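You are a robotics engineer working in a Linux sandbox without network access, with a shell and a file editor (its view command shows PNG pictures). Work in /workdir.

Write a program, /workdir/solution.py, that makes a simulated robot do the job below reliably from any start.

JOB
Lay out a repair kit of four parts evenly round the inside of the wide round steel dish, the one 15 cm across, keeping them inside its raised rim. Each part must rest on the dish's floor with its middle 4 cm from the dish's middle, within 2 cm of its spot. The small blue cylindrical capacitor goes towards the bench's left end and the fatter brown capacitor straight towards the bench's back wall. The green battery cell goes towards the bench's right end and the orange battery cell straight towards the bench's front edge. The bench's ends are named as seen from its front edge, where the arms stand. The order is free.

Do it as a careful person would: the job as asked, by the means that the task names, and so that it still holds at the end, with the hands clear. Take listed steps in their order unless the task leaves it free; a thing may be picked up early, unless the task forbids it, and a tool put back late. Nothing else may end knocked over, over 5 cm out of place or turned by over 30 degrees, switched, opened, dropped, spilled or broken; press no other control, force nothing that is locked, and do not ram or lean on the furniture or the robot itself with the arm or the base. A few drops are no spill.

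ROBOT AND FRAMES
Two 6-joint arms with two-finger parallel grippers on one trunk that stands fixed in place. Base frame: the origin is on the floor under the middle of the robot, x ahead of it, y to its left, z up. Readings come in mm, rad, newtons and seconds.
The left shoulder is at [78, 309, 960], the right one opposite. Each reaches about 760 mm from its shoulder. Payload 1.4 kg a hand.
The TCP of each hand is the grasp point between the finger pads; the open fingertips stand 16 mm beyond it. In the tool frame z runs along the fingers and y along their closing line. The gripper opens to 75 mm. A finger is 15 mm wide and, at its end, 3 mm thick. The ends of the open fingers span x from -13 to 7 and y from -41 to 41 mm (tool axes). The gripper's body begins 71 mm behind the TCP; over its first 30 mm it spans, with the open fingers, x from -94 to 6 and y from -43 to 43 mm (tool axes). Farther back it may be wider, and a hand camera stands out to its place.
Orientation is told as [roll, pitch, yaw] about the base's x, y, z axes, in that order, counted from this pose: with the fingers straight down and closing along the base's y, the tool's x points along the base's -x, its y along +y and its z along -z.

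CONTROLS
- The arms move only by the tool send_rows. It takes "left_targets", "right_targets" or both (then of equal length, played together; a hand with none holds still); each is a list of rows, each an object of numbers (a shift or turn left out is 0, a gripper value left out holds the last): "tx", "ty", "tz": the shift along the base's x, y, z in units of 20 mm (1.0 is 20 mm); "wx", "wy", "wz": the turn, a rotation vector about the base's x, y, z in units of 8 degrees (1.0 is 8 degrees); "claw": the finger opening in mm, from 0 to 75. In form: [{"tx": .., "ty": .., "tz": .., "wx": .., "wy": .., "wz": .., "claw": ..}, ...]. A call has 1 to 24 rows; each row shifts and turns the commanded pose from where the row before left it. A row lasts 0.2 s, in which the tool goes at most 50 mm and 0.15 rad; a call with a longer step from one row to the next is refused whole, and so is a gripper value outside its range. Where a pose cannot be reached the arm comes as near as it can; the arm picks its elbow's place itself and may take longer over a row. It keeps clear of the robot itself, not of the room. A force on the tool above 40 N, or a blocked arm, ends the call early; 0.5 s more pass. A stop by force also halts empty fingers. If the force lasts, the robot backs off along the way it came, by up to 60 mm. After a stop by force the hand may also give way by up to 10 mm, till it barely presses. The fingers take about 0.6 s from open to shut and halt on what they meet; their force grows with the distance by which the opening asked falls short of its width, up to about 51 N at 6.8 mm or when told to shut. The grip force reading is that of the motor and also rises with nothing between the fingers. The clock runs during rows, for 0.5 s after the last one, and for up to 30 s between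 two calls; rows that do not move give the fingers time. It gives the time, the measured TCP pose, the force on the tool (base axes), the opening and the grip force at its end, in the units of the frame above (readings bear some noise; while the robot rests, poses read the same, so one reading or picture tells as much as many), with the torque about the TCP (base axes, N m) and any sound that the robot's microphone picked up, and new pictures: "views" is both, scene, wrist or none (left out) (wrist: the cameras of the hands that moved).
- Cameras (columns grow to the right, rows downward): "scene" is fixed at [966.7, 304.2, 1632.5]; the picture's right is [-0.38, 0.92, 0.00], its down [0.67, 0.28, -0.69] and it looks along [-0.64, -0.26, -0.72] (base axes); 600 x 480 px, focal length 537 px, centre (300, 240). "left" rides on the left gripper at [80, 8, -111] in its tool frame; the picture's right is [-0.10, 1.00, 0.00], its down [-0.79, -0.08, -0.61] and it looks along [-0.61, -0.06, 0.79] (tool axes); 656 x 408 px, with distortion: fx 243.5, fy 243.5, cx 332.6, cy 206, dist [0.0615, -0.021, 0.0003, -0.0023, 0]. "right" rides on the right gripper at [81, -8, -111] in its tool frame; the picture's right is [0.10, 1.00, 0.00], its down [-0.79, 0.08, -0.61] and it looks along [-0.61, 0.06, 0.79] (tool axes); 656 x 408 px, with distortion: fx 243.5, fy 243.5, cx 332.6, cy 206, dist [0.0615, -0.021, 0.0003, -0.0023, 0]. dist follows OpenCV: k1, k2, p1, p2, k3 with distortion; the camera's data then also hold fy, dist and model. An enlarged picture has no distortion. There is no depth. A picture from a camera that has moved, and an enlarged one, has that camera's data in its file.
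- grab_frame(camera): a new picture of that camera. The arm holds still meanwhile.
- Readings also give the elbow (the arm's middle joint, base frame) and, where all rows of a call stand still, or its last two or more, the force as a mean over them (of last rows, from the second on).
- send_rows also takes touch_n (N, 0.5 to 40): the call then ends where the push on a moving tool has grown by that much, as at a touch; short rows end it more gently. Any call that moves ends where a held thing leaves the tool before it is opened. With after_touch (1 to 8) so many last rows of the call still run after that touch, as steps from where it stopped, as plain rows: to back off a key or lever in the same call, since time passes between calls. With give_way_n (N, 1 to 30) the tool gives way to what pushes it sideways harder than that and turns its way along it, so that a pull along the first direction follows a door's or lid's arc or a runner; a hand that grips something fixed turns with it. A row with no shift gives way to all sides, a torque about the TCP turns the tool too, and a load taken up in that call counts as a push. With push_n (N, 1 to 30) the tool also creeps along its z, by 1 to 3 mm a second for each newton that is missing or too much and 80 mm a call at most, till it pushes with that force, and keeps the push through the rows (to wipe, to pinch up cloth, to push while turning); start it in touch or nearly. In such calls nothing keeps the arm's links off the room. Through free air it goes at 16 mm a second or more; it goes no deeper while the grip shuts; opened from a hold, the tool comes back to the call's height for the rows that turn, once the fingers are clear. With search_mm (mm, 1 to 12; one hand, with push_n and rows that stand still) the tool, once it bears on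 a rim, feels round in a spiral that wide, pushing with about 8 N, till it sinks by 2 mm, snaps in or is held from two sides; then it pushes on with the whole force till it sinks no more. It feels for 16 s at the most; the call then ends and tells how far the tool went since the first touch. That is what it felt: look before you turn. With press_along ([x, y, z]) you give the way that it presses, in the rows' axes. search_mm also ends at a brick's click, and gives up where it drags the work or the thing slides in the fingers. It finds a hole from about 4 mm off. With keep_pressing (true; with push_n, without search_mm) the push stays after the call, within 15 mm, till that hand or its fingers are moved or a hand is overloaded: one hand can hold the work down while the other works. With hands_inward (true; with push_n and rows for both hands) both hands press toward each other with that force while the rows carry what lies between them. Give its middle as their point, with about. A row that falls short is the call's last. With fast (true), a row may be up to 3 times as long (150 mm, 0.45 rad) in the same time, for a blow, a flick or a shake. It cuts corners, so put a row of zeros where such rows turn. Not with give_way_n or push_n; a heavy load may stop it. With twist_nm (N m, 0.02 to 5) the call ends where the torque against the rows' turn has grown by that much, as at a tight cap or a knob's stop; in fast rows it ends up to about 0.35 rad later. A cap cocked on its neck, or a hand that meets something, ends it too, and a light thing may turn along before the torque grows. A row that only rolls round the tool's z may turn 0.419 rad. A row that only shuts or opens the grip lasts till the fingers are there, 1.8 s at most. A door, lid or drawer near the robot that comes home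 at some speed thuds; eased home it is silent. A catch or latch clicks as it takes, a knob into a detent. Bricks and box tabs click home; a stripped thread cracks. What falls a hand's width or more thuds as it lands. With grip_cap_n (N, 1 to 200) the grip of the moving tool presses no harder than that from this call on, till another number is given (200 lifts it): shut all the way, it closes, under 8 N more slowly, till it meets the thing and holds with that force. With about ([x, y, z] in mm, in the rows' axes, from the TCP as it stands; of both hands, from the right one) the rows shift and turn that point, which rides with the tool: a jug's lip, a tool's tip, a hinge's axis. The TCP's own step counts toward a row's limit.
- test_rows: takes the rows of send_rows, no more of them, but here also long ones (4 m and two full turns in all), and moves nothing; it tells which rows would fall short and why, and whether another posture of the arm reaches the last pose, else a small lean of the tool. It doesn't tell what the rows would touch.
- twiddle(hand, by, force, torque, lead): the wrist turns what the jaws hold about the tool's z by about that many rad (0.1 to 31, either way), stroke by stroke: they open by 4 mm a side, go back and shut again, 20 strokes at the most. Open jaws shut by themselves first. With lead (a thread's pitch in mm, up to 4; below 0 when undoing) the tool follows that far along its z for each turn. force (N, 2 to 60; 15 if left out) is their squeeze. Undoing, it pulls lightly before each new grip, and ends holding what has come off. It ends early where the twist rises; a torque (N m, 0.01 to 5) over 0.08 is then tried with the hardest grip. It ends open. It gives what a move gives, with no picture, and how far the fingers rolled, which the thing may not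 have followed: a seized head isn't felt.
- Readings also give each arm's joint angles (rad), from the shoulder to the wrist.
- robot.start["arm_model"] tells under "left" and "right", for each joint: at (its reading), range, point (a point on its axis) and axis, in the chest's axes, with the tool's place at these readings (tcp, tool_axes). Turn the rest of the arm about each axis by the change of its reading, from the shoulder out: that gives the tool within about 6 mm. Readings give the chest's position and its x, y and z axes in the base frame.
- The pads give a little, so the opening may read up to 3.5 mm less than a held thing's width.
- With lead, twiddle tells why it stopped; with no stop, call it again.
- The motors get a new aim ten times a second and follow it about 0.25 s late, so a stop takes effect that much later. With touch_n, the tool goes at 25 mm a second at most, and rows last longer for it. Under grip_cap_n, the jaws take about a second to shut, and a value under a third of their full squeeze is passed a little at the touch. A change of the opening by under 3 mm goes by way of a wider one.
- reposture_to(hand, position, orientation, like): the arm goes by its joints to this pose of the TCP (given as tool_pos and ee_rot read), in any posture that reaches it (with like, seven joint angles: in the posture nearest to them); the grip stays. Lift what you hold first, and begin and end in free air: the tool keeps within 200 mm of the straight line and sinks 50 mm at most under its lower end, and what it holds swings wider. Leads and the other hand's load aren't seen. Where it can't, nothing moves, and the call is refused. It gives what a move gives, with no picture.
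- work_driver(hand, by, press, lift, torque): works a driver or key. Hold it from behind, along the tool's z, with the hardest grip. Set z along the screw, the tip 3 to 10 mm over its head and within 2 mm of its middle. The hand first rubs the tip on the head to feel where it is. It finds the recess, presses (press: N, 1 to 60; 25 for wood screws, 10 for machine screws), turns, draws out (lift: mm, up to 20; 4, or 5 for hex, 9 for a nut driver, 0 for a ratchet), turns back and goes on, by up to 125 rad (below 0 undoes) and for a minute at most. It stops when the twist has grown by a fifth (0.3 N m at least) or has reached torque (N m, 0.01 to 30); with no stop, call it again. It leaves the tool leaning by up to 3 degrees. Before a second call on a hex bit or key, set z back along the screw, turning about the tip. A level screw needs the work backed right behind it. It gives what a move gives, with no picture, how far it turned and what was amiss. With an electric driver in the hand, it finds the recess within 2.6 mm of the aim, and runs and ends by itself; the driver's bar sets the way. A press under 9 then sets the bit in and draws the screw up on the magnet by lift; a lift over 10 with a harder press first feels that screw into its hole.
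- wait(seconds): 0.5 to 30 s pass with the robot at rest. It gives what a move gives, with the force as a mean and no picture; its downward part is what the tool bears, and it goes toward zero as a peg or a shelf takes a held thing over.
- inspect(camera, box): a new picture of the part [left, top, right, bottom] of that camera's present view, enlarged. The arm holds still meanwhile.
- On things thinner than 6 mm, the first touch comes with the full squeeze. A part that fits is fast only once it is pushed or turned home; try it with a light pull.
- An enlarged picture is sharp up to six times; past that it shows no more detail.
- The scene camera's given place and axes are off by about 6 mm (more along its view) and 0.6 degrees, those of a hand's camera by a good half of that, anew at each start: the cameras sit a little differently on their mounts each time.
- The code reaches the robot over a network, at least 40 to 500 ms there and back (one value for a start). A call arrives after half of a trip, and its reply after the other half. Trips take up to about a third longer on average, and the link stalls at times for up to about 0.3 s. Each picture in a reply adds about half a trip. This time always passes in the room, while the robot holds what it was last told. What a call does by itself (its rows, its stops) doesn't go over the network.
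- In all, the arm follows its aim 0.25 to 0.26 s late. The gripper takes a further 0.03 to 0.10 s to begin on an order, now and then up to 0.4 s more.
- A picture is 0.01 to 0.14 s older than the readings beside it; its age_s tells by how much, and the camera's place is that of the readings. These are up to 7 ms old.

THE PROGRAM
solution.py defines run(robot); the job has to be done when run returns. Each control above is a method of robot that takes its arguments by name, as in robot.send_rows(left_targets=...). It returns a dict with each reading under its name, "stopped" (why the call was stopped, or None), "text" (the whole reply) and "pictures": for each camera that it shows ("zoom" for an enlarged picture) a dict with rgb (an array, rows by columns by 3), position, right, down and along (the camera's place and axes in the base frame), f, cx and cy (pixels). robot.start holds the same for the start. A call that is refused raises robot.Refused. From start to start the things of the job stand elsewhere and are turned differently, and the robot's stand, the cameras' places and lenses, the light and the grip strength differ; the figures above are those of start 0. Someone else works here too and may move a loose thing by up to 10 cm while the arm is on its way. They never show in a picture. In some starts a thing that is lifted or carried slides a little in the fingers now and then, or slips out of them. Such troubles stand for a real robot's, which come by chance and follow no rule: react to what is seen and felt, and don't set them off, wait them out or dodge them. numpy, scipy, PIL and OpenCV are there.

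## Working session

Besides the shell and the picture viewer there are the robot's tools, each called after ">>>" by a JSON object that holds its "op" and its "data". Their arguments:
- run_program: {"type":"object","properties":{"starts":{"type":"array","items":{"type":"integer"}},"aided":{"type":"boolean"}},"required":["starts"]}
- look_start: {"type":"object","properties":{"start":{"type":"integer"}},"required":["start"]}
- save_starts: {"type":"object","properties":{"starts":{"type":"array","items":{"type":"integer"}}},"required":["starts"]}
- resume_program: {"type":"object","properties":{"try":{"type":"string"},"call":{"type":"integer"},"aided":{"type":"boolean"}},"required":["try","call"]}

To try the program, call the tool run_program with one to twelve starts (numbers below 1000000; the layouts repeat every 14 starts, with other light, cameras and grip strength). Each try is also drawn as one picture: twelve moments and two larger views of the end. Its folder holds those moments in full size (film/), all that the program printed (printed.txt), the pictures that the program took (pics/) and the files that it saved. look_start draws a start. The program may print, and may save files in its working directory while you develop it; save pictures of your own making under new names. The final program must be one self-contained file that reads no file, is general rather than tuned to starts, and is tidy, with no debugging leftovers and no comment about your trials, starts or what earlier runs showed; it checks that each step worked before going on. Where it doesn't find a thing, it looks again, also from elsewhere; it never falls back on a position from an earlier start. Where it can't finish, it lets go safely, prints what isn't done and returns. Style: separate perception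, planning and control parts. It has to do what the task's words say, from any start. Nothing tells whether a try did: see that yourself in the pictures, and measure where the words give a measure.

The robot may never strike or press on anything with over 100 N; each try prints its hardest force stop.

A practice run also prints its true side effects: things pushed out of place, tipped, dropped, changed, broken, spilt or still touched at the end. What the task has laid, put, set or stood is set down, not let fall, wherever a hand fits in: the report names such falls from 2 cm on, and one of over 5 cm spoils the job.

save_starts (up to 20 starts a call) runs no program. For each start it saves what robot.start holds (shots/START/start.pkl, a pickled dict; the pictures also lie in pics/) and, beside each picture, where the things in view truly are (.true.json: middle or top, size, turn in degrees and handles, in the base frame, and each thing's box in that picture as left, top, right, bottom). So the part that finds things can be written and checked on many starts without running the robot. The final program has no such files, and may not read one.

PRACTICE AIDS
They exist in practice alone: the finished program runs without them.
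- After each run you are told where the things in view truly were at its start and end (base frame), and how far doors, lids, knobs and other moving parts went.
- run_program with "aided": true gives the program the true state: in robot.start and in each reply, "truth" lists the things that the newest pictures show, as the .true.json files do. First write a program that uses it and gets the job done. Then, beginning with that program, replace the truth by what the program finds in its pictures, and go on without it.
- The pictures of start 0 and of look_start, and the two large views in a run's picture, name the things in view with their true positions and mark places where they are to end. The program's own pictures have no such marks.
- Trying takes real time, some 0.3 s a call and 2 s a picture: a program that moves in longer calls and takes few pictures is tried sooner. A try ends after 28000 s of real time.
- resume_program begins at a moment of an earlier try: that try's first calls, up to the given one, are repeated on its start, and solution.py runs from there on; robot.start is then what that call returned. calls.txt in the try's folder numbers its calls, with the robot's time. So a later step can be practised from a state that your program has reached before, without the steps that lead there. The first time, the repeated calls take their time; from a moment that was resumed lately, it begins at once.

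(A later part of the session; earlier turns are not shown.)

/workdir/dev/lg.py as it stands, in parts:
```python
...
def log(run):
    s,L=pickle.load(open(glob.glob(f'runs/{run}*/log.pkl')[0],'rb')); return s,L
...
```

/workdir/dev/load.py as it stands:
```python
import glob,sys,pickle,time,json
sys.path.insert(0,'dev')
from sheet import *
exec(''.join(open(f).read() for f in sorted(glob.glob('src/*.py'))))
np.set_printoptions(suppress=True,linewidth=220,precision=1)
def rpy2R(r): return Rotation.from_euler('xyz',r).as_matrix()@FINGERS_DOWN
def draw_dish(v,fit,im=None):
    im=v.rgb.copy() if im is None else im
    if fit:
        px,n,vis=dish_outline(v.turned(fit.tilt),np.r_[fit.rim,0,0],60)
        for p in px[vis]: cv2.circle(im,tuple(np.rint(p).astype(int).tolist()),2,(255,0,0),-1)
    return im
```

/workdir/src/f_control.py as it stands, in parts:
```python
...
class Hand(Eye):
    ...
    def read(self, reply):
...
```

View /workdir/runs/007_start1/film.png

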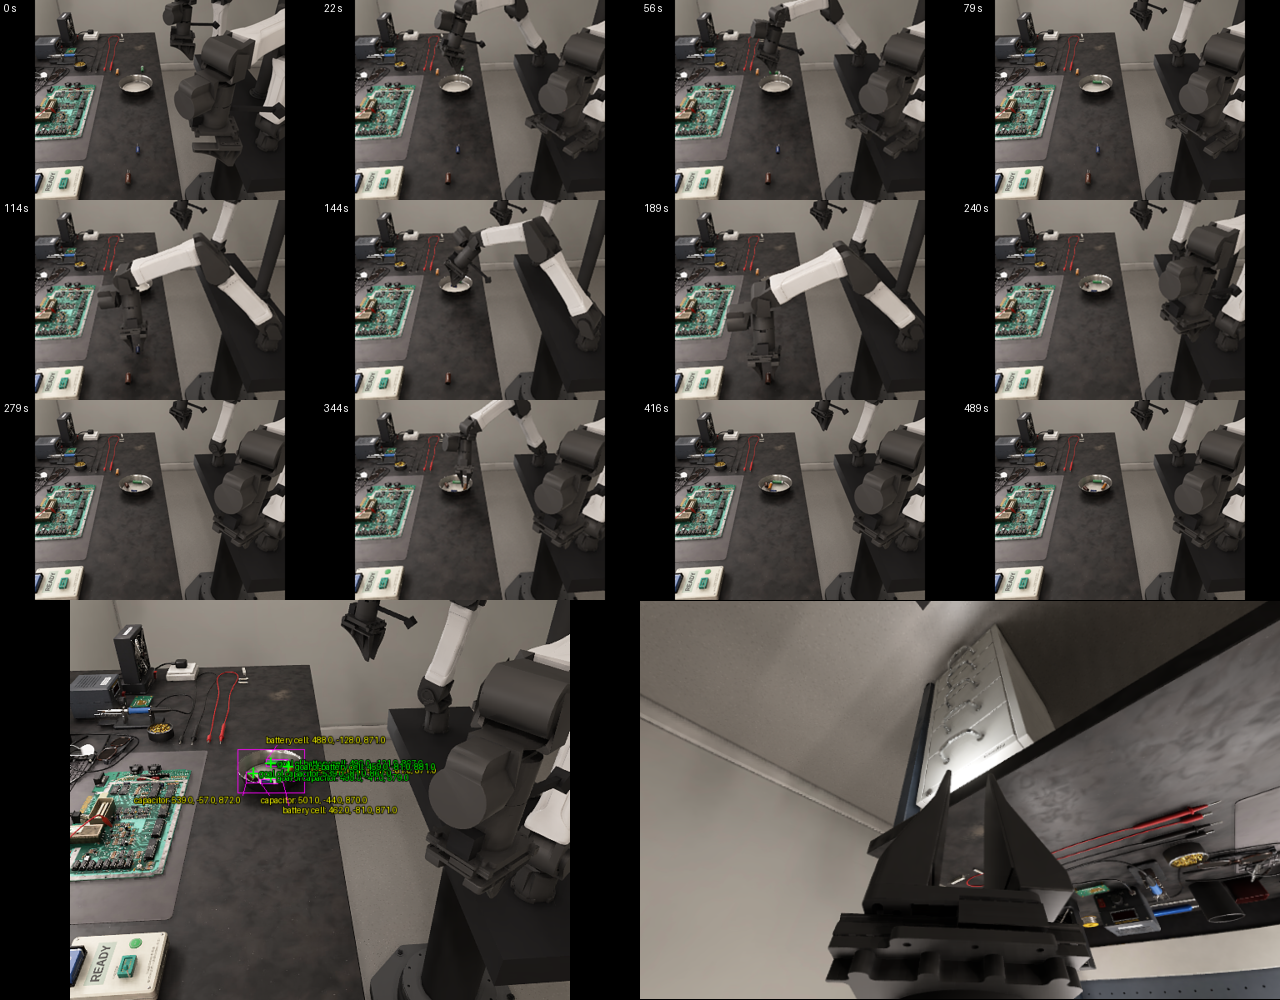

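```bash
cd /workdir; cat > dev/tr.py <<'E'
exec(open('dev/lg.py').read().split("if __name__=='__main__':\n    if sys")[0])
s,L=log(sys.argv[1]); a,b=int(sys.argv[2]),int(sys.argv[3]); last=None
for i,(n,kw,r) in enumerate(L,1):
    if not a<=i<=b: continue
    o=' | '.join('%s%d %s y%.0f t%s'%(t['name'][:3],t['size'][0],np.array(t['centre']).astype(int).tolist(),t['yaw'],t.get('tilt')) for t in r.get('truth',[]) if t['name'] in('capacitor','battery cell') or 'dish' in t['name'])
    if o!=last and o: print(i,n[:4],o); last=o
E
python dev/tr.py 007_start1 30 50; python dev/tr.py 007_start1 72 100;  python dev/tr.py 007_start1 124 150; python dev/tr.py 007_start1 232 250;python dev/lg.py rows 007_start1 233 247; python dev/lg.py pics 007_start1 73 77 83 124 129 132 234 235 237 239 241 243
```

```text
30 send cap43 [491, 282, 856] y-90 t0 | ste150 [499, -81, 871] y-90 t0 | cap49 [519, 393, 858] y-90 t0 | bat50 [501, -119, 922] y174 t2 | bat50 [596, -253, 857] y-90 t0
33 send cap43 [491, 282, 856] y-90 t0 | ste150 [499, -81, 871] y-90 t0 | cap49 [519, 393, 858] y-90 t0 | bat50 [489, -121, 888] y173 t1 | bat50 [596, -253, 857] y-90 t0
34 send cap43 [491, 282, 856] y-90 t0 | ste150 [499, -81, 871] y-90 t0 | cap49 [519, 393, 858] y-90 t0 | bat50 [489, -121, 882] y173 t1 | bat50 [596, -253, 857] y-90 t0
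35 send cap43 [491, 282, 856] y-90 t0 | ste150 [499, -81, 871] y-90 t0 | cap49 [519, 393, 858] y-90 t0 | bat50 [488, -122, 879] y173 t1 | bat50 [596, -253, 857] y-90 t0
36 send cap43 [491, 282, 856] y-90 t0 | ste150 [499, -81, 871] y-90 t0 | cap49 [519, 393, 858] y-90 t0 | bat50 [490, -121, 878] y173 t1 | bat50 [596, -253, 857] y-90 t0
37 send cap43 [491, 282, 856] y-90 t0 | ste150 [499, -81, 871] y-90 t0 | cap49 [519, 393, 858] y-90 t0 | bat50 [489, -121, 874] y173 t1 | bat50 [596, -253, 857] y-90 t0
38 send cap43 [491, 282, 856] y-90 t0 | ste150 [499, -81, 871] y-90 t0 | cap49 [519, 393, 858] y-90 t0 | bat50 [489, -121, 872] y173 t1 | bat50 [596, -253, 857] y-90 t0
40 send cap43 [491, 282, 856] y-90 t0 | ste150 [499, -81, 871] y-90 t0 | cap49 [519, 393, 858] y-90 t0 | bat50 [489, -121, 872] y173 t2 | bat50 [596, -253, 857] y-90 t0
42 send cap43 [491, 282, 856] y-90 t0 | ste150 [499, -81, 871] y-90 t0 | cap49 [519, 393, 858] y-90 t0 | bat50 [489, -121, 871] y173 t0 | bat50 [596, -253, 857] y-90 t0
72 send cap43 [490, 283, 869] y-89 t5 | ste150 [499, -81, 871] y-90 t0 | cap49 [519, 393, 858] y-90 t0 | bat50 [489, -121, 871] y173 t0 | bat50 [596, -253, 857] y-90 t0
74 send cap43 [466, 281, 916] y-89 t5 | ste150 [499, -81, 871] y-90 t0 | cap49 [519, 393, 858] y-90 t0 | bat50 [489, -121, 871] y173 t0 | bat50 [596, -253, 857] y-90 t0
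75 send cap43 [499, -27, 924] y176 t11 | ste150 [499, -81, 871] y-90 t0 | cap49 [519, 393, 858] y-90 t0 | bat50 [489, -121, 871] y173 t0 | bat50 [596, -253, 857] y-90 t0
76 grab cap43 [500, -27, 924] y176 t11 | ste150 [499, -81, 871] y-90 t0 | cap49 [519, 393, 858] y-90 t0 | bat50 [489, -121, 871] y173 t0 | bat50 [596, -253, 857] y-90 t0
78 send cap43 [501, -40, 916] y177 t6 | ste150 [499, -81, 871] y-90 t0 | cap49 [519, 393, 858] y-90 t0 | bat50 [489, -121, 871] y173 t0 | bat50 [596, -253, 857] y-90 t0
79 grab cap43 [501, -40, 915] y177 t6 | ste150 [499, -81, 871] y-90 t0 | cap49 [519, 393, 858] y-90 t0 | bat50 [489, -121, 871] y173 t0 | bat50 [596, -253, 857] y-90 t0
81 send cap43 [502, -40, 903] y167 t5 | ste150 [499, -81, 871] y-90 t0 | cap49 [519, 393, 858] y-90 t0 | bat50 [489, -121, 871] y173 t0 | bat50 [596, -253, 857] y-90 t0
82 grab cap43 [502, -40, 902] y167 t5 | ste150 [499, -81, 871] y-90 t0 | cap49 [519, 393, 858] y-90 t0 | bat50 [489, -121, 871] y173 t0 | bat50 [596, -253, 857] y-90 t0
84 send cap43 [499, -44, 909] y166 t12 | ste150 [499, -81, 871] y-90 t0 | cap49 [519, 393, 858] y-90 t0 | bat50 [489, -121, 871] y173 t0 | bat50 [596, -253, 857] y-90 t0
87 send cap43 [498, -43, 896] y166 t12 | ste150 [499, -81, 871] y-90 t0 | cap49 [519, 393, 858] y-90 t0 | bat50 [489, -121, 871] y173 t0 | bat50 [596, -253, 857] y-90 t0
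88 send cap43 [498, -43, 890] y166 t12 | ste150 [499, -81, 871] y-90 t0 | cap49 [519, 393, 858] y-90 t0 | bat50 [489, -121, 871] y173 t0 | bat50 [596, -253, 857] y-90 t0
89 send cap43 [498, -43, 884] y166 t12 | ste150 [499, -81, 871] y-90 t0 | cap49 [519, 393, 858] y-90 t0 | bat50 [489, -121, 871] y173 t0 | bat50 [596, -253, 857] y-90 t0
90 send cap43 [498, -43, 877] y166 t12 | ste150 [499, -81, 871] y-90 t0 | cap49 [519, 393, 858] y-90 t0 | bat50 [489, -121, 871] y173 t0 | bat50 [596, -253, 857] y-90 t0
91 send cap43 [498, -43, 876] y166 t12 | ste150 [499, -81, 871] y-90 t0 | cap49 [519, 393, 858] y-90 t0 | bat50 [489, -121, 871] y173 t0 | bat50 [596, -253, 857] y-90 t0
92 send cap43 [498, -43, 875] y166 t12 | ste150 [499, -81, 871] y-90 t0 | cap49 [519, 393, 858] y-90 t0 | bat50 [489, -121, 871] y173 t0 | bat50 [596, -253, 857] y-90 t0
93 send cap43 [497, -42, 872] y166 t12 | ste150 [499, -81, 871] y-90 t0 | cap49 [519, 393, 858] y-90 t0 | bat50 [489, -121, 871] y173 t0 | bat50 [596, -253, 857] y-90 t0
94 send cap43 [498, -43, 871] y166 t12 | ste150 [499, -81, 871] y-90 t0 | cap49 [519, 393, 858] y-90 t0 | bat50 [489, -121, 871] y173 t0 | bat50 [596, -253, 857] y-90 t0
95 send cap43 [499, -44, 871] y166 t13 | ste150 [499, -81, 871] y-90 t0 | cap49 [519, 393, 858] y-90 t0 | bat50 [489, -121, 871] y173 t0 | bat50 [596, -253, 857] y-90 t0
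97 send cap43 [498, -43, 870] y165 t0 | ste150 [499, -81, 871] y-90 t0 | cap49 [519, 393, 858] y-90 t0 | bat50 [489, -121, 871] y173 t0 | bat50 [596, -253, 857] y-90 t0
124 insp cap43 [498, -43, 870] y165 t0 | ste150 [499, -81, 871] y-90 t0 | cap49 [516, 392, 878] y-91 t2 | bat50 [489, -121, 871] y173 t0 | bat50 [596, -253, 857] y-90 t0
125 send cap43 [498, -43, 870] y165 t0 | ste150 [499, -81, 871] y-90 t0 | cap49 [517, 393, 927] y-91 t1 | bat50 [489, -121, 871] y173 t0 | bat50 [596, -253, 857] y-90 t0
126 send cap43 [498, -43, 870] y165 t0 | ste150 [499, -81, 871] y-90 t0 | cap49 [524, 113, 925] y160 t8 | bat50 [489, -121, 871] y173 t0 | bat50 [596, -253, 857] y-90 t0
127 send cap43 [498, -43, 870] y165 t0 | ste150 [499, -81, 871] y-90 t0 | cap49 [537, -77, 923] y96 t17 | bat50 [489, -121, 871] y173 t0 | bat50 [596, -253, 857] y-90 t0
129 insp cap43 [498, -43, 870] y165 t0 | ste150 [499, -81, 871] y-90 t0 | cap49 [537, -77, 924] y96 t17 | bat50 [489, -121, 871] y173 t0 | bat50 [596, -253, 857] y-90 t0
130 send cap43 [498, -43, 870] y165 t0 | ste150 [499, -81, 871] y-90 t0 | cap49 [538, -88, 918] y105 t16 | bat50 [489, -121, 871] y173 t0 | bat50 [596, -253, 857] y-90 t0
133 send cap43 [498, -43, 870] y165 t0 | ste150 [499, -81, 871] y-90 t0 | cap49 [532, -87, 891] y106 t17 | bat50 [489, -121, 871] y173 t0 | bat50 [596, -253, 857] y-90 t0
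134 send cap43 [498, -43, 870] y165 t0 | ste150 [499, -81, 871] y-90 t0 | cap49 [536, -86, 892] y106 t17 | bat50 [489, -121, 871] y173 t0 | bat50 [596, -253, 857] y-90 t0
135 send cap43 [498, -43, 870] y165 t0 | ste150 [499, -81, 871] y-90 t0 | cap49 [538, -87, 886] y106 t18 | bat50 [489, -121, 871] y173 t0 | bat50 [596, -253, 857] y-90 t0
136 send cap43 [498, -43, 870] y165 t0 | ste150 [499, -81, 871] y-90 t0 | cap49 [537, -86, 878] y106 t17 | bat50 [489, -121, 871] y173 t0 | bat50 [596, -253, 857] y-90 t0
137 send cap43 [498, -43, 870] y165 t0 | ste150 [499, -81, 871] y-90 t0 | cap49 [537, -86, 877] y106 t17 | bat50 [489, -121, 871] y173 t0 | bat50 [596, -253, 857] y-90 t0
138 send cap43 [498, -43, 870] y165 t0 | ste150 [499, -81, 871] y-90 t0 | cap49 [538, -86, 875] y106 t18 | bat50 [489, -121, 871] y173 t0 | bat50 [596, -253, 857] y-90 t0
139 send cap43 [499, -43, 870] y165 t0 | ste150 [499, -81, 871] y-90 t0 | cap49 [539, -87, 874] y106 t18 | bat50 [489, -121, 871] y173 t0 | bat50 [596, -253, 857] y-90 t0
140 send cap43 [499, -43, 870] y165 t0 | ste150 [499, -81, 871] y-90 t0 | cap49 [540, -88, 873] y106 t18 | bat50 [489, -121, 871] y173 t0 | bat50 [596, -253, 857] y-90 t0
141 send cap43 [499, -43, 870] y165 t0 | ste150 [499, -81, 871] y-90 t0 | cap49 [541, -88, 874] y106 t19 | bat50 [489, -121, 871] y173 t0 | bat50 [596, -253, 857] y-90 t0
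142 send cap43 [499, -43, 870] y165 t0 | ste150 [499, -81, 871] y-90 t0 | cap49 [541, -88, 873] y106 t19 | bat50 [489, -121, 871] y173 t0 | bat50 [596, -253, 857] y-90 t0
143 send cap43 [499, -43, 870] y165 t0 | ste150 [499, -81, 871] y-90 t0 | cap49 [539, -87, 872] y103 t0 | bat50 [489, -121, 871] y173 t0 | bat50 [596, -253, 857] y-90 t0
144 send cap43 [498, -43, 870] y165 t0 | ste150 [499, -81, 871] y-90 t0 | cap49 [539, -87, 872] y103 t0 | bat50 [489, -121, 871] y173 t0 | bat50 [596, -253, 857] y-90 t0
145 send cap43 [498, -43, 870] y165 t0 | ste150 [499, -81, 871] y-90 t0 | cap49 [538, -87, 872] y107 t0 | bat50 [489, -121, 871] y173 t0 | bat50 [596, -253, 857] y-90 t0
232 insp cap43 [499, -43, 870] y165 t0 | ste150 [499, -81, 871] y-90 t0 | cap49 [538, -87, 872] y107 t0 | bat50 [489, -120, 871] y173 t8 | bat50 [458, -78, 871] y-97 t30
244 send cap43 [499, -44, 871] y165 t1 | ste150 [500, -81, 872] y-90 t1 | cap49 [538, -87, 872] y107 t1 | bat50 [490, -121, 872] y173 t6 | bat50 [467, -79, 873] y-97 t95
245 insp cap43 [499, -44, 871] y165 t1 | ste150 [500, -81, 872] y-90 t1 | cap49 [538, -87, 872] y107 t1 | bat50 [490, -121, 872] y173 t6 | bat50 [481, -81, 873] y-97 t150
246 send cap43 [501, -44, 870] y163 t0 | ste150 [501, -81, 871] y-92 t0 | cap49 [542, -88, 872] y97 t0 | bat50 [490, -121, 871] y171 t3 | bat50 [525, -87, 871] y-100 t180
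233 t 366.9 r 23 cmd [301.6 337.9 -77.   -4.6 -24.8 -36.9] moved [302.1 333.2 -73.5] at [ 524.5 -102.7  947. ] F [-4.5, -4.7, -1.0] o 22.5 0.1  
234 grab_frame {'camera': 'right'}
235 inspect {'camera': 'right', 'box': [214, 15, 409, 136]}
236 t 370.5 r 8 cmd [ -4.1   8.4 -49.1  -2.7   5.5   7.4] moved [ -1.6  10.5 -45.8] at [522.9 -92.2 901.2] F [1.2, 0.7, 1.6] o 22.5 0.0  
237 inspect {'camera': 'right', 'box': [234, 87, 420, 203]}
238 t 372.3 r 2 cmd [ 5.5 -2.2 -3.3  0.3  1.   0.4] moved [ 2.9  0.  -5.8] at [525.8 -92.2 895.4] F [-6.4, -4.4, -0.8] o 22.5 0.1  
239 inspect {'camera': 'right', 'box': [243, 97, 428, 212]}
240 t 374.3 r 3 cmd [ 8.4 -9.5 -1.3  0.3 -0.3  2. ] moved [  9.7 -10.5  -4.5] at [ 535.5 -102.7  890.9] F [0.3, 1.5, 1.5] o 22.5 0.0  
241 inspect {'camera': 'right', 'box': [238, 93, 429, 211]}
242 t 376.3 r 3 cmd [ 5.1 -8.  -4.1  0.3 -0.5  1.6] moved [-0.3 -1.7 -4.6] at [ 535.2 -104.4  886.3] F [3.3, 5.1, 2.3] o 22.3 0.0  
243 inspect {'camera': 'right', 'box': [246, 102, 424, 213]}
244 t 378.3 r 3 cmd [ 6.9 -3.5  0.  -0.6 -1.   2.7] moved [ 0.9 -2.  -0.6] at [ 536.1 -106.4  885.7] F [5.9, 7.8, 3.1] o 22.2 0.1  
245 inspect {'camera': 'right', 'box': [248, 100, 431, 214]}
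246 t 380.9 r 6 cmd [-6.2 -3.9 51.   0.   0.   0. ] moved [ 2.6 -9.4 41. ] at [ 538.7 -115.8  926.7] F [-4.9, -2.3, -4.2] o 22.7 0.0  
247 t 382.0 r 2 cmd [-1.3 -0.8 10.   0.   0.   0. ] moved [-1.3 -1.4  9.1] at [ 537.4 -117.2  935.8] F [0.0, 0.0, -1.5] o 22.7 0.0  
```

View /workdir/dev/a.png

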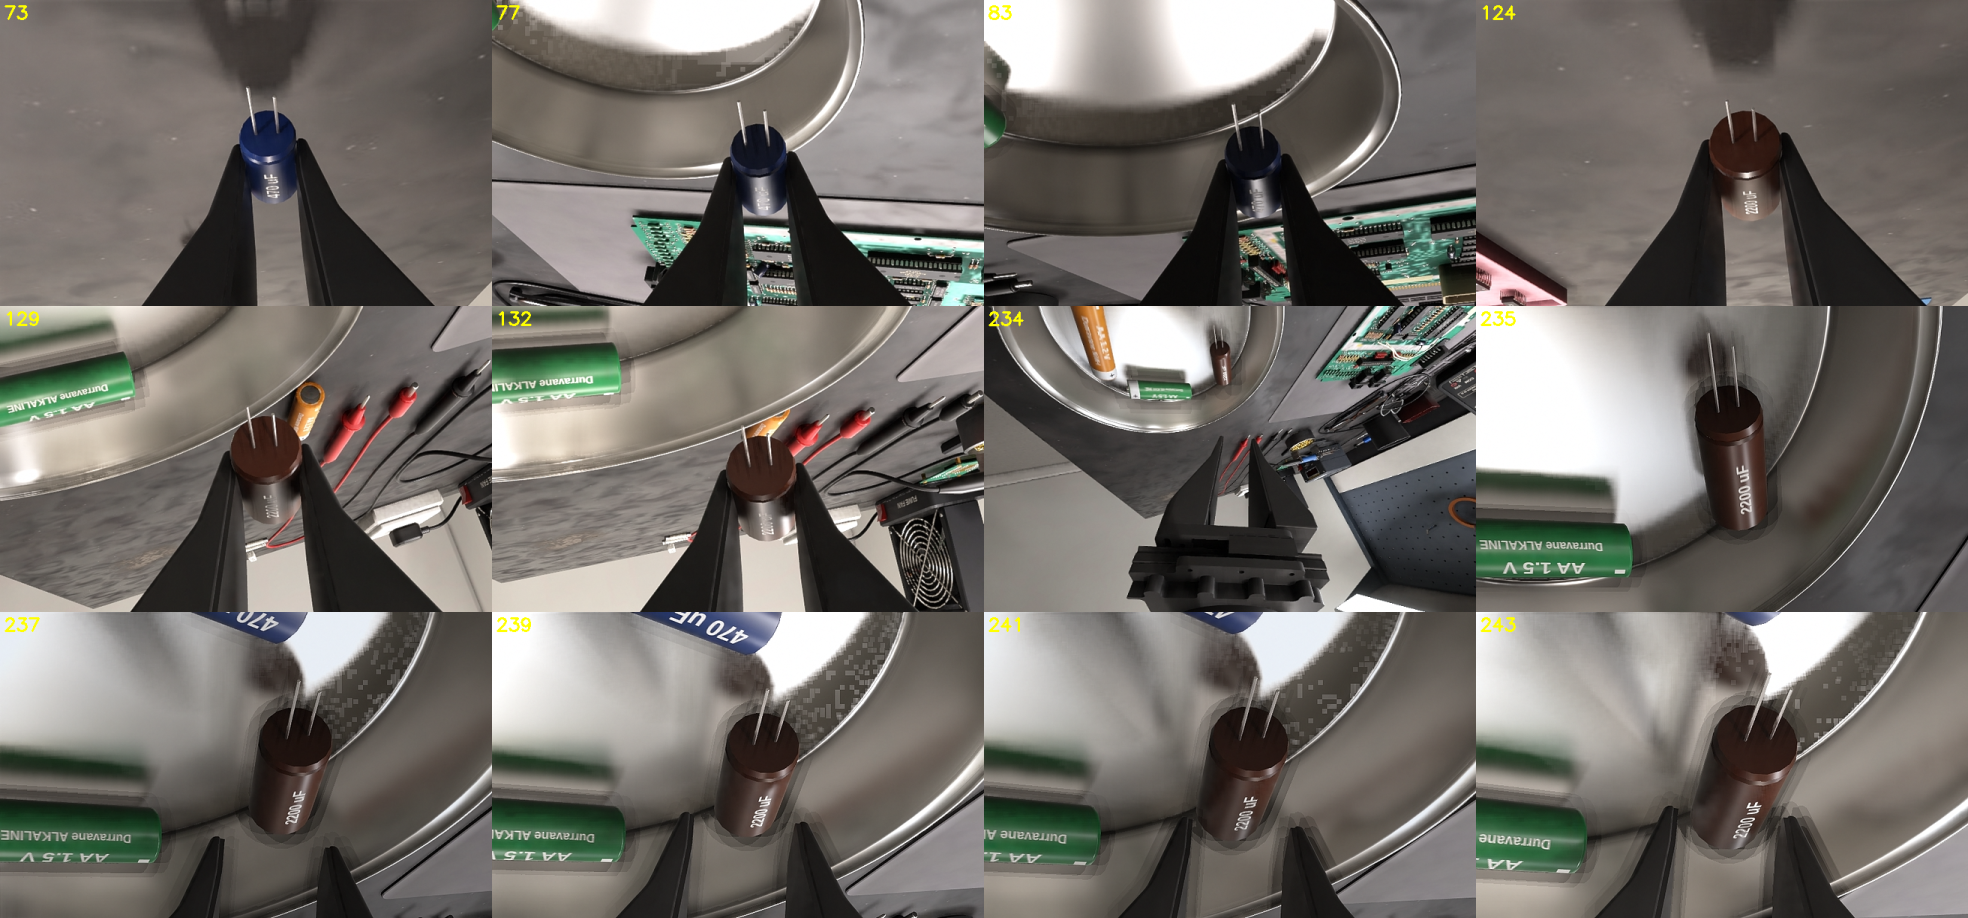

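```bash
cd /workdir; ls; ls src dev runs; wc -l src/*.py; cat src/a_head.py src/b_view.py src/c_dish.py
```

```text
dev
pics
runs
shots
solution.py
src
start0
dev:
a.png
an1.py
an10.py
an11.py
an12.py
an2.py
an3.py
an4.py
an5.py
an6.py
an7.py
an8.py
an9.py
b.png
build.sh
e1.py
e2.py
e3.py
e4.py
fr.py
hook.py
kin.py
lg.py
lib0.py
load.py
ls.py
m_scene0.png
m_scene1.png
m_scene2.png
mont.py
p0.py
pl1.py
pl2.py
reach.py
sheet.py
tr.py
v1.py

runs:
002_start1
003_start2
004_start1
004_start3
005_start0
005_start10
005_start4
005_start6
005_start9
006_start0
007_start0
007_start1
007_start2

src:
a_head.py
b_view.py
c_dish.py
d_part.py
e_plan.py
f_control.py
g_job.py
   92 src/a_head.py
   73 src/b_view.py
  105 src/c_dish.py
  219 src/d_part.py
  219 src/e_plan.py
  236 src/f_control.py
  147 src/g_job.py
 1091 total
"""Lays out a repair kit of four parts round the inside of the wide steel dish.

The scene camera gives a first survey. Each part is then picked up and set down
under the eye of the hand's own camera, and heights are found by a light touch.
Lengths are in mm, angles in rad unless a name says degrees.
"""
import copy
from dataclasses import dataclass, replace

import cv2
import numpy as np
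from scipy.ndimage import map_coordinates
from scipy.optimize import least_squares
from scipy.spatial.transform import Rotation

UP = np.array([0.0, 0.0, 1.0])
FINGERS_DOWN = np.diag([-1.0, 1.0, -1.0])

# The bench top's likely height, how far off that may be, and the stretch of it that is searched.
BENCH_Z, BENCH_Z_SPREAD = 850.0, 40.0
WORK_X, WORK_Y = (280.0, 760.0), (-600.0, 600.0)

# The dish, told from the middle of its rim.
RIM_RADIUS, RIM_INNER_RADIUS, RIM_HEIGHT = 75.0, 70.0, 42.0
FLOOR_RADIUS, FLOOR_DEPTH = 62.5, 28.0
SPOT_RADIUS = 40.0

# A finger in the tool frame: its tip's corner on the camera's side and, by height
# above the tip, how thick it is and where its back edge lies.
TIP = np.array([7.0, 0.0, 16.0])
FINGER_HEIGHT = np.array([0.0, 18.0, 27.0, 55.0, 78.0])
FINGER_THICKNESS = np.array([2.0, 5.5, 7.2, 17.5, 25.0])
FINGER_BACK = np.array([-7.0, -25.0, -32.0, -55.0, -92.0])


@dataclass(frozen=True)
class Kind:
    """A part of the kit: a coloured cylinder with a tail of wire leads or a white band."""
    name: str
    hues: tuple      # degrees, in the opponent colour plane
    radius: float
    sleeve: float    # length of the coloured cylinder
    tail: float      # length of what sticks out beyond it
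    leads: bool
    spot: float      # heading of its spot from the dish's middle


KIT = (
    Kind("blue capacitor", (-153, -122), 6.25, 25.0, 18.0, True, np.pi / 2),
    Kind("brown capacitor", (6, 27), 7.75, 31.0, 18.0, True, 0.0),
    Kind("green cell", (126, 158), 7.1, 42.0, 8.0, False, -np.pi / 2),
    Kind("orange cell", (26, 70), 7.1, 42.0, 8.0, False, np.pi),
)


def turn(vector):
    """The rotation matrix (or stack of them) of a rotation vector."""
    return Rotation.from_rotvec(vector).as_matrix()


def turn_between(start, end):
    """The rotation vector that takes one orientation to another."""
    return Rotation.from_matrix(end @ start.T).as_rotvec()


def unit(vector):
    return vector / np.maximum(np.linalg.norm(vector, axis=-1, keepdims=True), 1e-9)


def heading(angle):
    """The level unit vector at this angle from the base's x."""
    angle = np.asarray(angle, float)
    return np.stack([np.cos(angle), np.sin(angle), np.zeros_like(angle)], -1)


def wrap(angle):
    return (angle + np.pi) % (2 * np.pi) - np.pi


def grid(*axes):
    """All combinations of the given values, one to a row."""
    return np.stack(np.meshgrid(*axes, indexing="ij"), -1).reshape(-1, len(axes))


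def finger_edges(opening, heights):
    """Tool-frame points up the fingers' outer edges, as [finger, front or back edge, height, xyz]."""
    heights = np.asarray(heights, float)
    outer = opening / 2 + np.interp(heights, FINGER_HEIGHT, FINGER_THICKNESS)
    front, back = np.full_like(heights, TIP[0]), np.interp(heights, FINGER_HEIGHT, FINGER_BACK)
    return np.array([[np.stack([x, side * outer, TIP[2] - heights], -1) for x in (front, back)] for side in (-1, 1)])


# ---------------------------------------------------------------------------
# Perception
# ---------------------------------------------------------------------------

class View:
    """A picture as an ideal pinhole camera placed in the base frame."""

    def __init__(self, picture):
        self.f = float(picture["f"])
        self.centre = np.array([picture["cx"], picture["cy"]], float) - 0.5
        self.rgb = np.ascontiguousarray(picture["rgb"])
        self.size = np.array(self.rgb.shape[1::-1])
        self.hidden = np.zeros(self.rgb.shape[:2], np.uint8)
        if picture.get("dist") is not None:
            ideal = np.array([[self.f, 0, self.centre[0]], [0, self.f, self.centre[1]], [0, 0, 1]])
            real = ideal.copy()
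            real[1, 1] = picture.get("fy", self.f)
            source = cv2.initUndistortRectifyMap(real, np.array(picture["dist"], float), None, ideal,
                                                 self.size.tolist(), cv2.CV_32FC1)
            self.rgb = cv2.remap(self.rgb, *source, cv2.INTER_CUBIC, borderMode=cv2.BORDER_REPLICATE)
            self.hidden = cv2.remap(self.hidden, *source, cv2.INTER_NEAREST, borderValue=1)
        self.origin = np.array(picture["position"], float)
        self.axes = np.array([picture["right"], picture["down"], picture["along"]], float)
        self.pivot = self.origin

    def turned(self, vector):
        """The same picture with the camera turned about its pivot, the TCP of its hand."""
        view, matrix = copy.copy(self), turn(vector)
        view.origin = self.pivot + matrix @ (self.origin - self.pivot)
        view.axes = self.axes @ matrix.T
        return view

    def depth(self, points):
        return (points - self.origin) @ self.axes[2]

    def project(self, points):
        local = (points - self.origin) @ self.axes.T
        return self.centre + self.f * local[..., :2] / np.maximum(local[..., 2:], 1.0)

    def rays(self, pixels):
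        flat = (np.asarray(pixels, float) - self.centre) / self.f
        return flat @ self.axes[:2] + self.axes[2]

    def on_plane(self, pixels, z):
        """Where the pixels' rays meet the level plane at this height."""
        rays = self.rays(pixels)
        return self.origin + rays * (z - self.origin[2]) / np.minimum(rays[..., 2:], -1e-3)

    def index(self, pixels):
        """Row and column of the nearest pixels, held inside the picture."""
        whole = np.clip(np.rint(pixels), 0, self.size - 1).astype(int)
        return whole[..., 1], whole[..., 0]

    def shows(self, pixels, margin=2):
        inside = np.all((pixels >= margin) & (pixels < self.size - margin), -1)
        return inside & (self.hidden[self.index(pixels)] == 0)

    def hide(self, points, margin=3):
        """Marks what the convex body with these corners covers as not to be trusted."""
        hull = cv2.convexHull(np.clip(self.project(points), -9000, 9000).astype(np.int32))
        cv2.fillConvexPoly(self.hidden, hull, 1)
        cv2.polylines(self.hidden, [hull], True, 1, 2 * margin)

    def detail(self, fine=0.7, coarse=2.5):
        """Brightness without its slow changes, so that sharp edges count and soft highlights don't."""
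        grey = np.log(cv2.cvtColor(self.rgb, cv2.COLOR_RGB2GRAY).astype(np.float32) + 50.0)
        return cv2.GaussianBlur(grey, (0, 0), fine) - cv2.GaussianBlur(grey, (0, 0), coarse)


def sample(image, pixels):
    return map_coordinates(image, [pixels[..., 1], pixels[..., 0]], order=1, mode="nearest")


@dataclass
class DishFit:
    rim: np.ndarray      # the middle of the rim, once the camera is turned by tilt
    tilt: np.ndarray     # the turn of the camera that makes the dish level
    support: float       # the share of the visible outline that lies on an edge


EDGE_BINS = 8


def edge_responses(view, tolerance):
    """For each direction, how strongly a clean edge of it runs within tolerance of each pixel."""
    grey = view.detail()
    gx, gy = cv2.Sobel(grey, -1, 1, 0) / 8, cv2.Sobel(grey, -1, 0, 1) / 8
    strength, angle = np.tanh(np.hypot(gx, gy) / 0.025), np.arctan2(gy, gx)
    disc = cv2.getStructuringElement(cv2.MORPH_ELLIPSE, (2 * tolerance + 1,) * 2)
    maps = np.array([cv2.dilate(strength * np.cos(angle - k * np.pi / EDGE_BINS) ** 8, disc)
                     for k in range(EDGE_BINS)], np.float32)
    maps -= 0.7 * np.roll(maps, EDGE_BINS // 2, 0)
    maps[:, view.hidden > 0] = 0.25
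    maps[:, [0, -1], :] = maps[:, :, [0, -1]] = 0.25
    return maps


def dish_outline(view, poses, count):
    """Pixels, outward normals and visibility of the rim (first) and of the ring round the floor.

    A pose is the rim's middle and the dish's apparent turn about x and y.
    """
    middles = poses[..., None, :3]
    axes = np.swapaxes(turn(np.concatenate([poses[..., 3:], 0 * poses[..., :1]], -1)), -1, -2)
    spokes, normal = heading(np.linspace(0, 2 * np.pi, count, endpoint=False)) @ axes, axes[..., 2:, :]
    ring = middles + FLOOR_RADIUS * spokes - FLOOR_DEPTH * normal
    pixels = view.project(np.stack([middles + RIM_RADIUS * spokes, ring], -3))
    along = np.roll(pixels, -1, -2) - np.roll(pixels, 1, -2)
    outward = unit(np.stack([-along[..., 1], along[..., 0]], -1))
    sight = view.origin - ring
    through = ring + sight * FLOOR_DEPTH / np.maximum(np.sum(sight * normal, -1, keepdims=True), 1.0)
    open_to_view = np.linalg.norm(through - middles, axis=-1) < RIM_INNER_RADIUS - 2
    return pixels, outward, np.stack([np.ones_like(open_to_view), open_to_view], -2)


def best_dish_poses(view, responses, poses, count):
    """The poses whose outlines lie best on the picture's edges, the best first."""
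    scores = []
    for batch in np.array_split(poses, len(poses) // 3000 + 1):
        pixels, outward, visible = dish_outline(view, batch, 40)
        bins = np.rint(np.arctan2(outward[..., 1], outward[..., 0]) * EDGE_BINS / np.pi).astype(int)
        values = responses[(bins % EDGE_BINS, *view.index(pixels))]
        scores.append((values * visible).sum((1, 2)) / visible.sum((1, 2)))
    return poses[np.argsort(-np.concatenate(scores))[:count]]


def refine_dish(view, pose, tilt_spread):
    """Pulls the dish's outline onto the nearest edges."""
    grey = view.detail()
    scale = view.f / np.linalg.norm(pose[:3] - view.origin)
    for reach in np.maximum(np.array([3.5, 2.5, 2.0, 1.5]) * scale, 2.5):
        pixels, outward, visible = dish_outline(view, pose, 120)
        steps = np.arange(-reach, reach + 0.01, 0.25)
        profiles = sample(grey, pixels[..., None, :] + steps[:, None] * outward[..., None, :])
        slopes = np.gradient(profiles, 0.25, axis=-1)
        # The rim ends in a bright lip; the ring may be lighter or darker than the wall.
        slopes = np.stack([np.maximum(-slopes[0], 0.4 * slopes[0]), np.abs(slopes[1])])
        best = np.argmax(slopes * (1 - 0.5 * (steps / reach) ** 2), -1)
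        edges = pixels + steps[best][..., None] * outward
        seen = visible & view.shows(pixels)
        clear = seen & (np.take_along_axis(slopes, best[..., None], -1)[..., 0] > 0.008)
        if seen[0].sum() < 50 or clear[0].sum() < 30:
            return None
        weights = clear * np.array([[1.0], [0.6]])

        def misses(values):
            return np.sum((dish_outline(view, values, 120)[0] - edges) * outward, -1)

        pose = least_squares(lambda values: np.r_[(misses(values) * weights).ravel(), values[3:] / tilt_spread],
                             pose, loss="soft_l1", f_scale=0.5, x_scale=[1, 1, 1, 0.01, 0.01], max_nfev=15).x
    on_edge = clear & (np.abs(misses(pose)) < max(0.9, 0.7 * scale))
    support = (on_edge[0].sum() + 0.5 * on_edge[1].sum()) / (seen[0].sum() + 0.5 * seen[1].sum())
    tilt = -np.r_[pose[3:], 0.0]
    return DishFit(view.pivot + turn(tilt) @ (pose[:3] - view.pivot), tilt, support)


def find_dish(view, guess, spread, tilt_spread):
    """The best fit of the dish within spread (x, y, z) of the guess, or None."""
    scale = view.f / np.linalg.norm(guess - view.origin)
    step = max(5.0, 3.0 / scale)
    pitch = np.array([step, step, 1.6 * step, np.radians(4), np.radians(4)])
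    limits = np.r_[spread, tilt_spread, tilt_spread]
    middle = np.r_[guess, 0.0, 0.0]
    poses = middle + grid(*[p * np.arange(-(half // p), half // p + 1) for p, half in zip(pitch, limits)])
    poses = poses[(view.depth(poses[:, :3]) > 40) & view.shows(view.project(poses[:, :3]), margin=-60)]
    if not len(poses):
        return None
    tolerance = int(np.clip(0.5 * step * scale, 2, 5))
    poses = best_dish_poses(view, edge_responses(view, tolerance), poses, 150)
    responses, random = edge_responses(view, (tolerance + 1) // 2), np.random.default_rng(0)
    for width, keep in ((0.5, 80), (0.4, 50), (0.3, 30), (0.2, 20), (0.15, 12)):
        trials = np.repeat(poses, 4000 // len(poses), 0)
        trials = np.clip(trials + width * pitch * random.normal(size=trials.shape), middle - limits, middle + limits)
        poses = best_dish_poses(view, responses, np.vstack([poses, trials]), keep)
    fits = [refine_dish(view, pose, max(tilt_spread, 1e-4)) for pose in poses[::4]]
    return max(filter(None, fits), key=lambda fit: fit.support, default=None)
```

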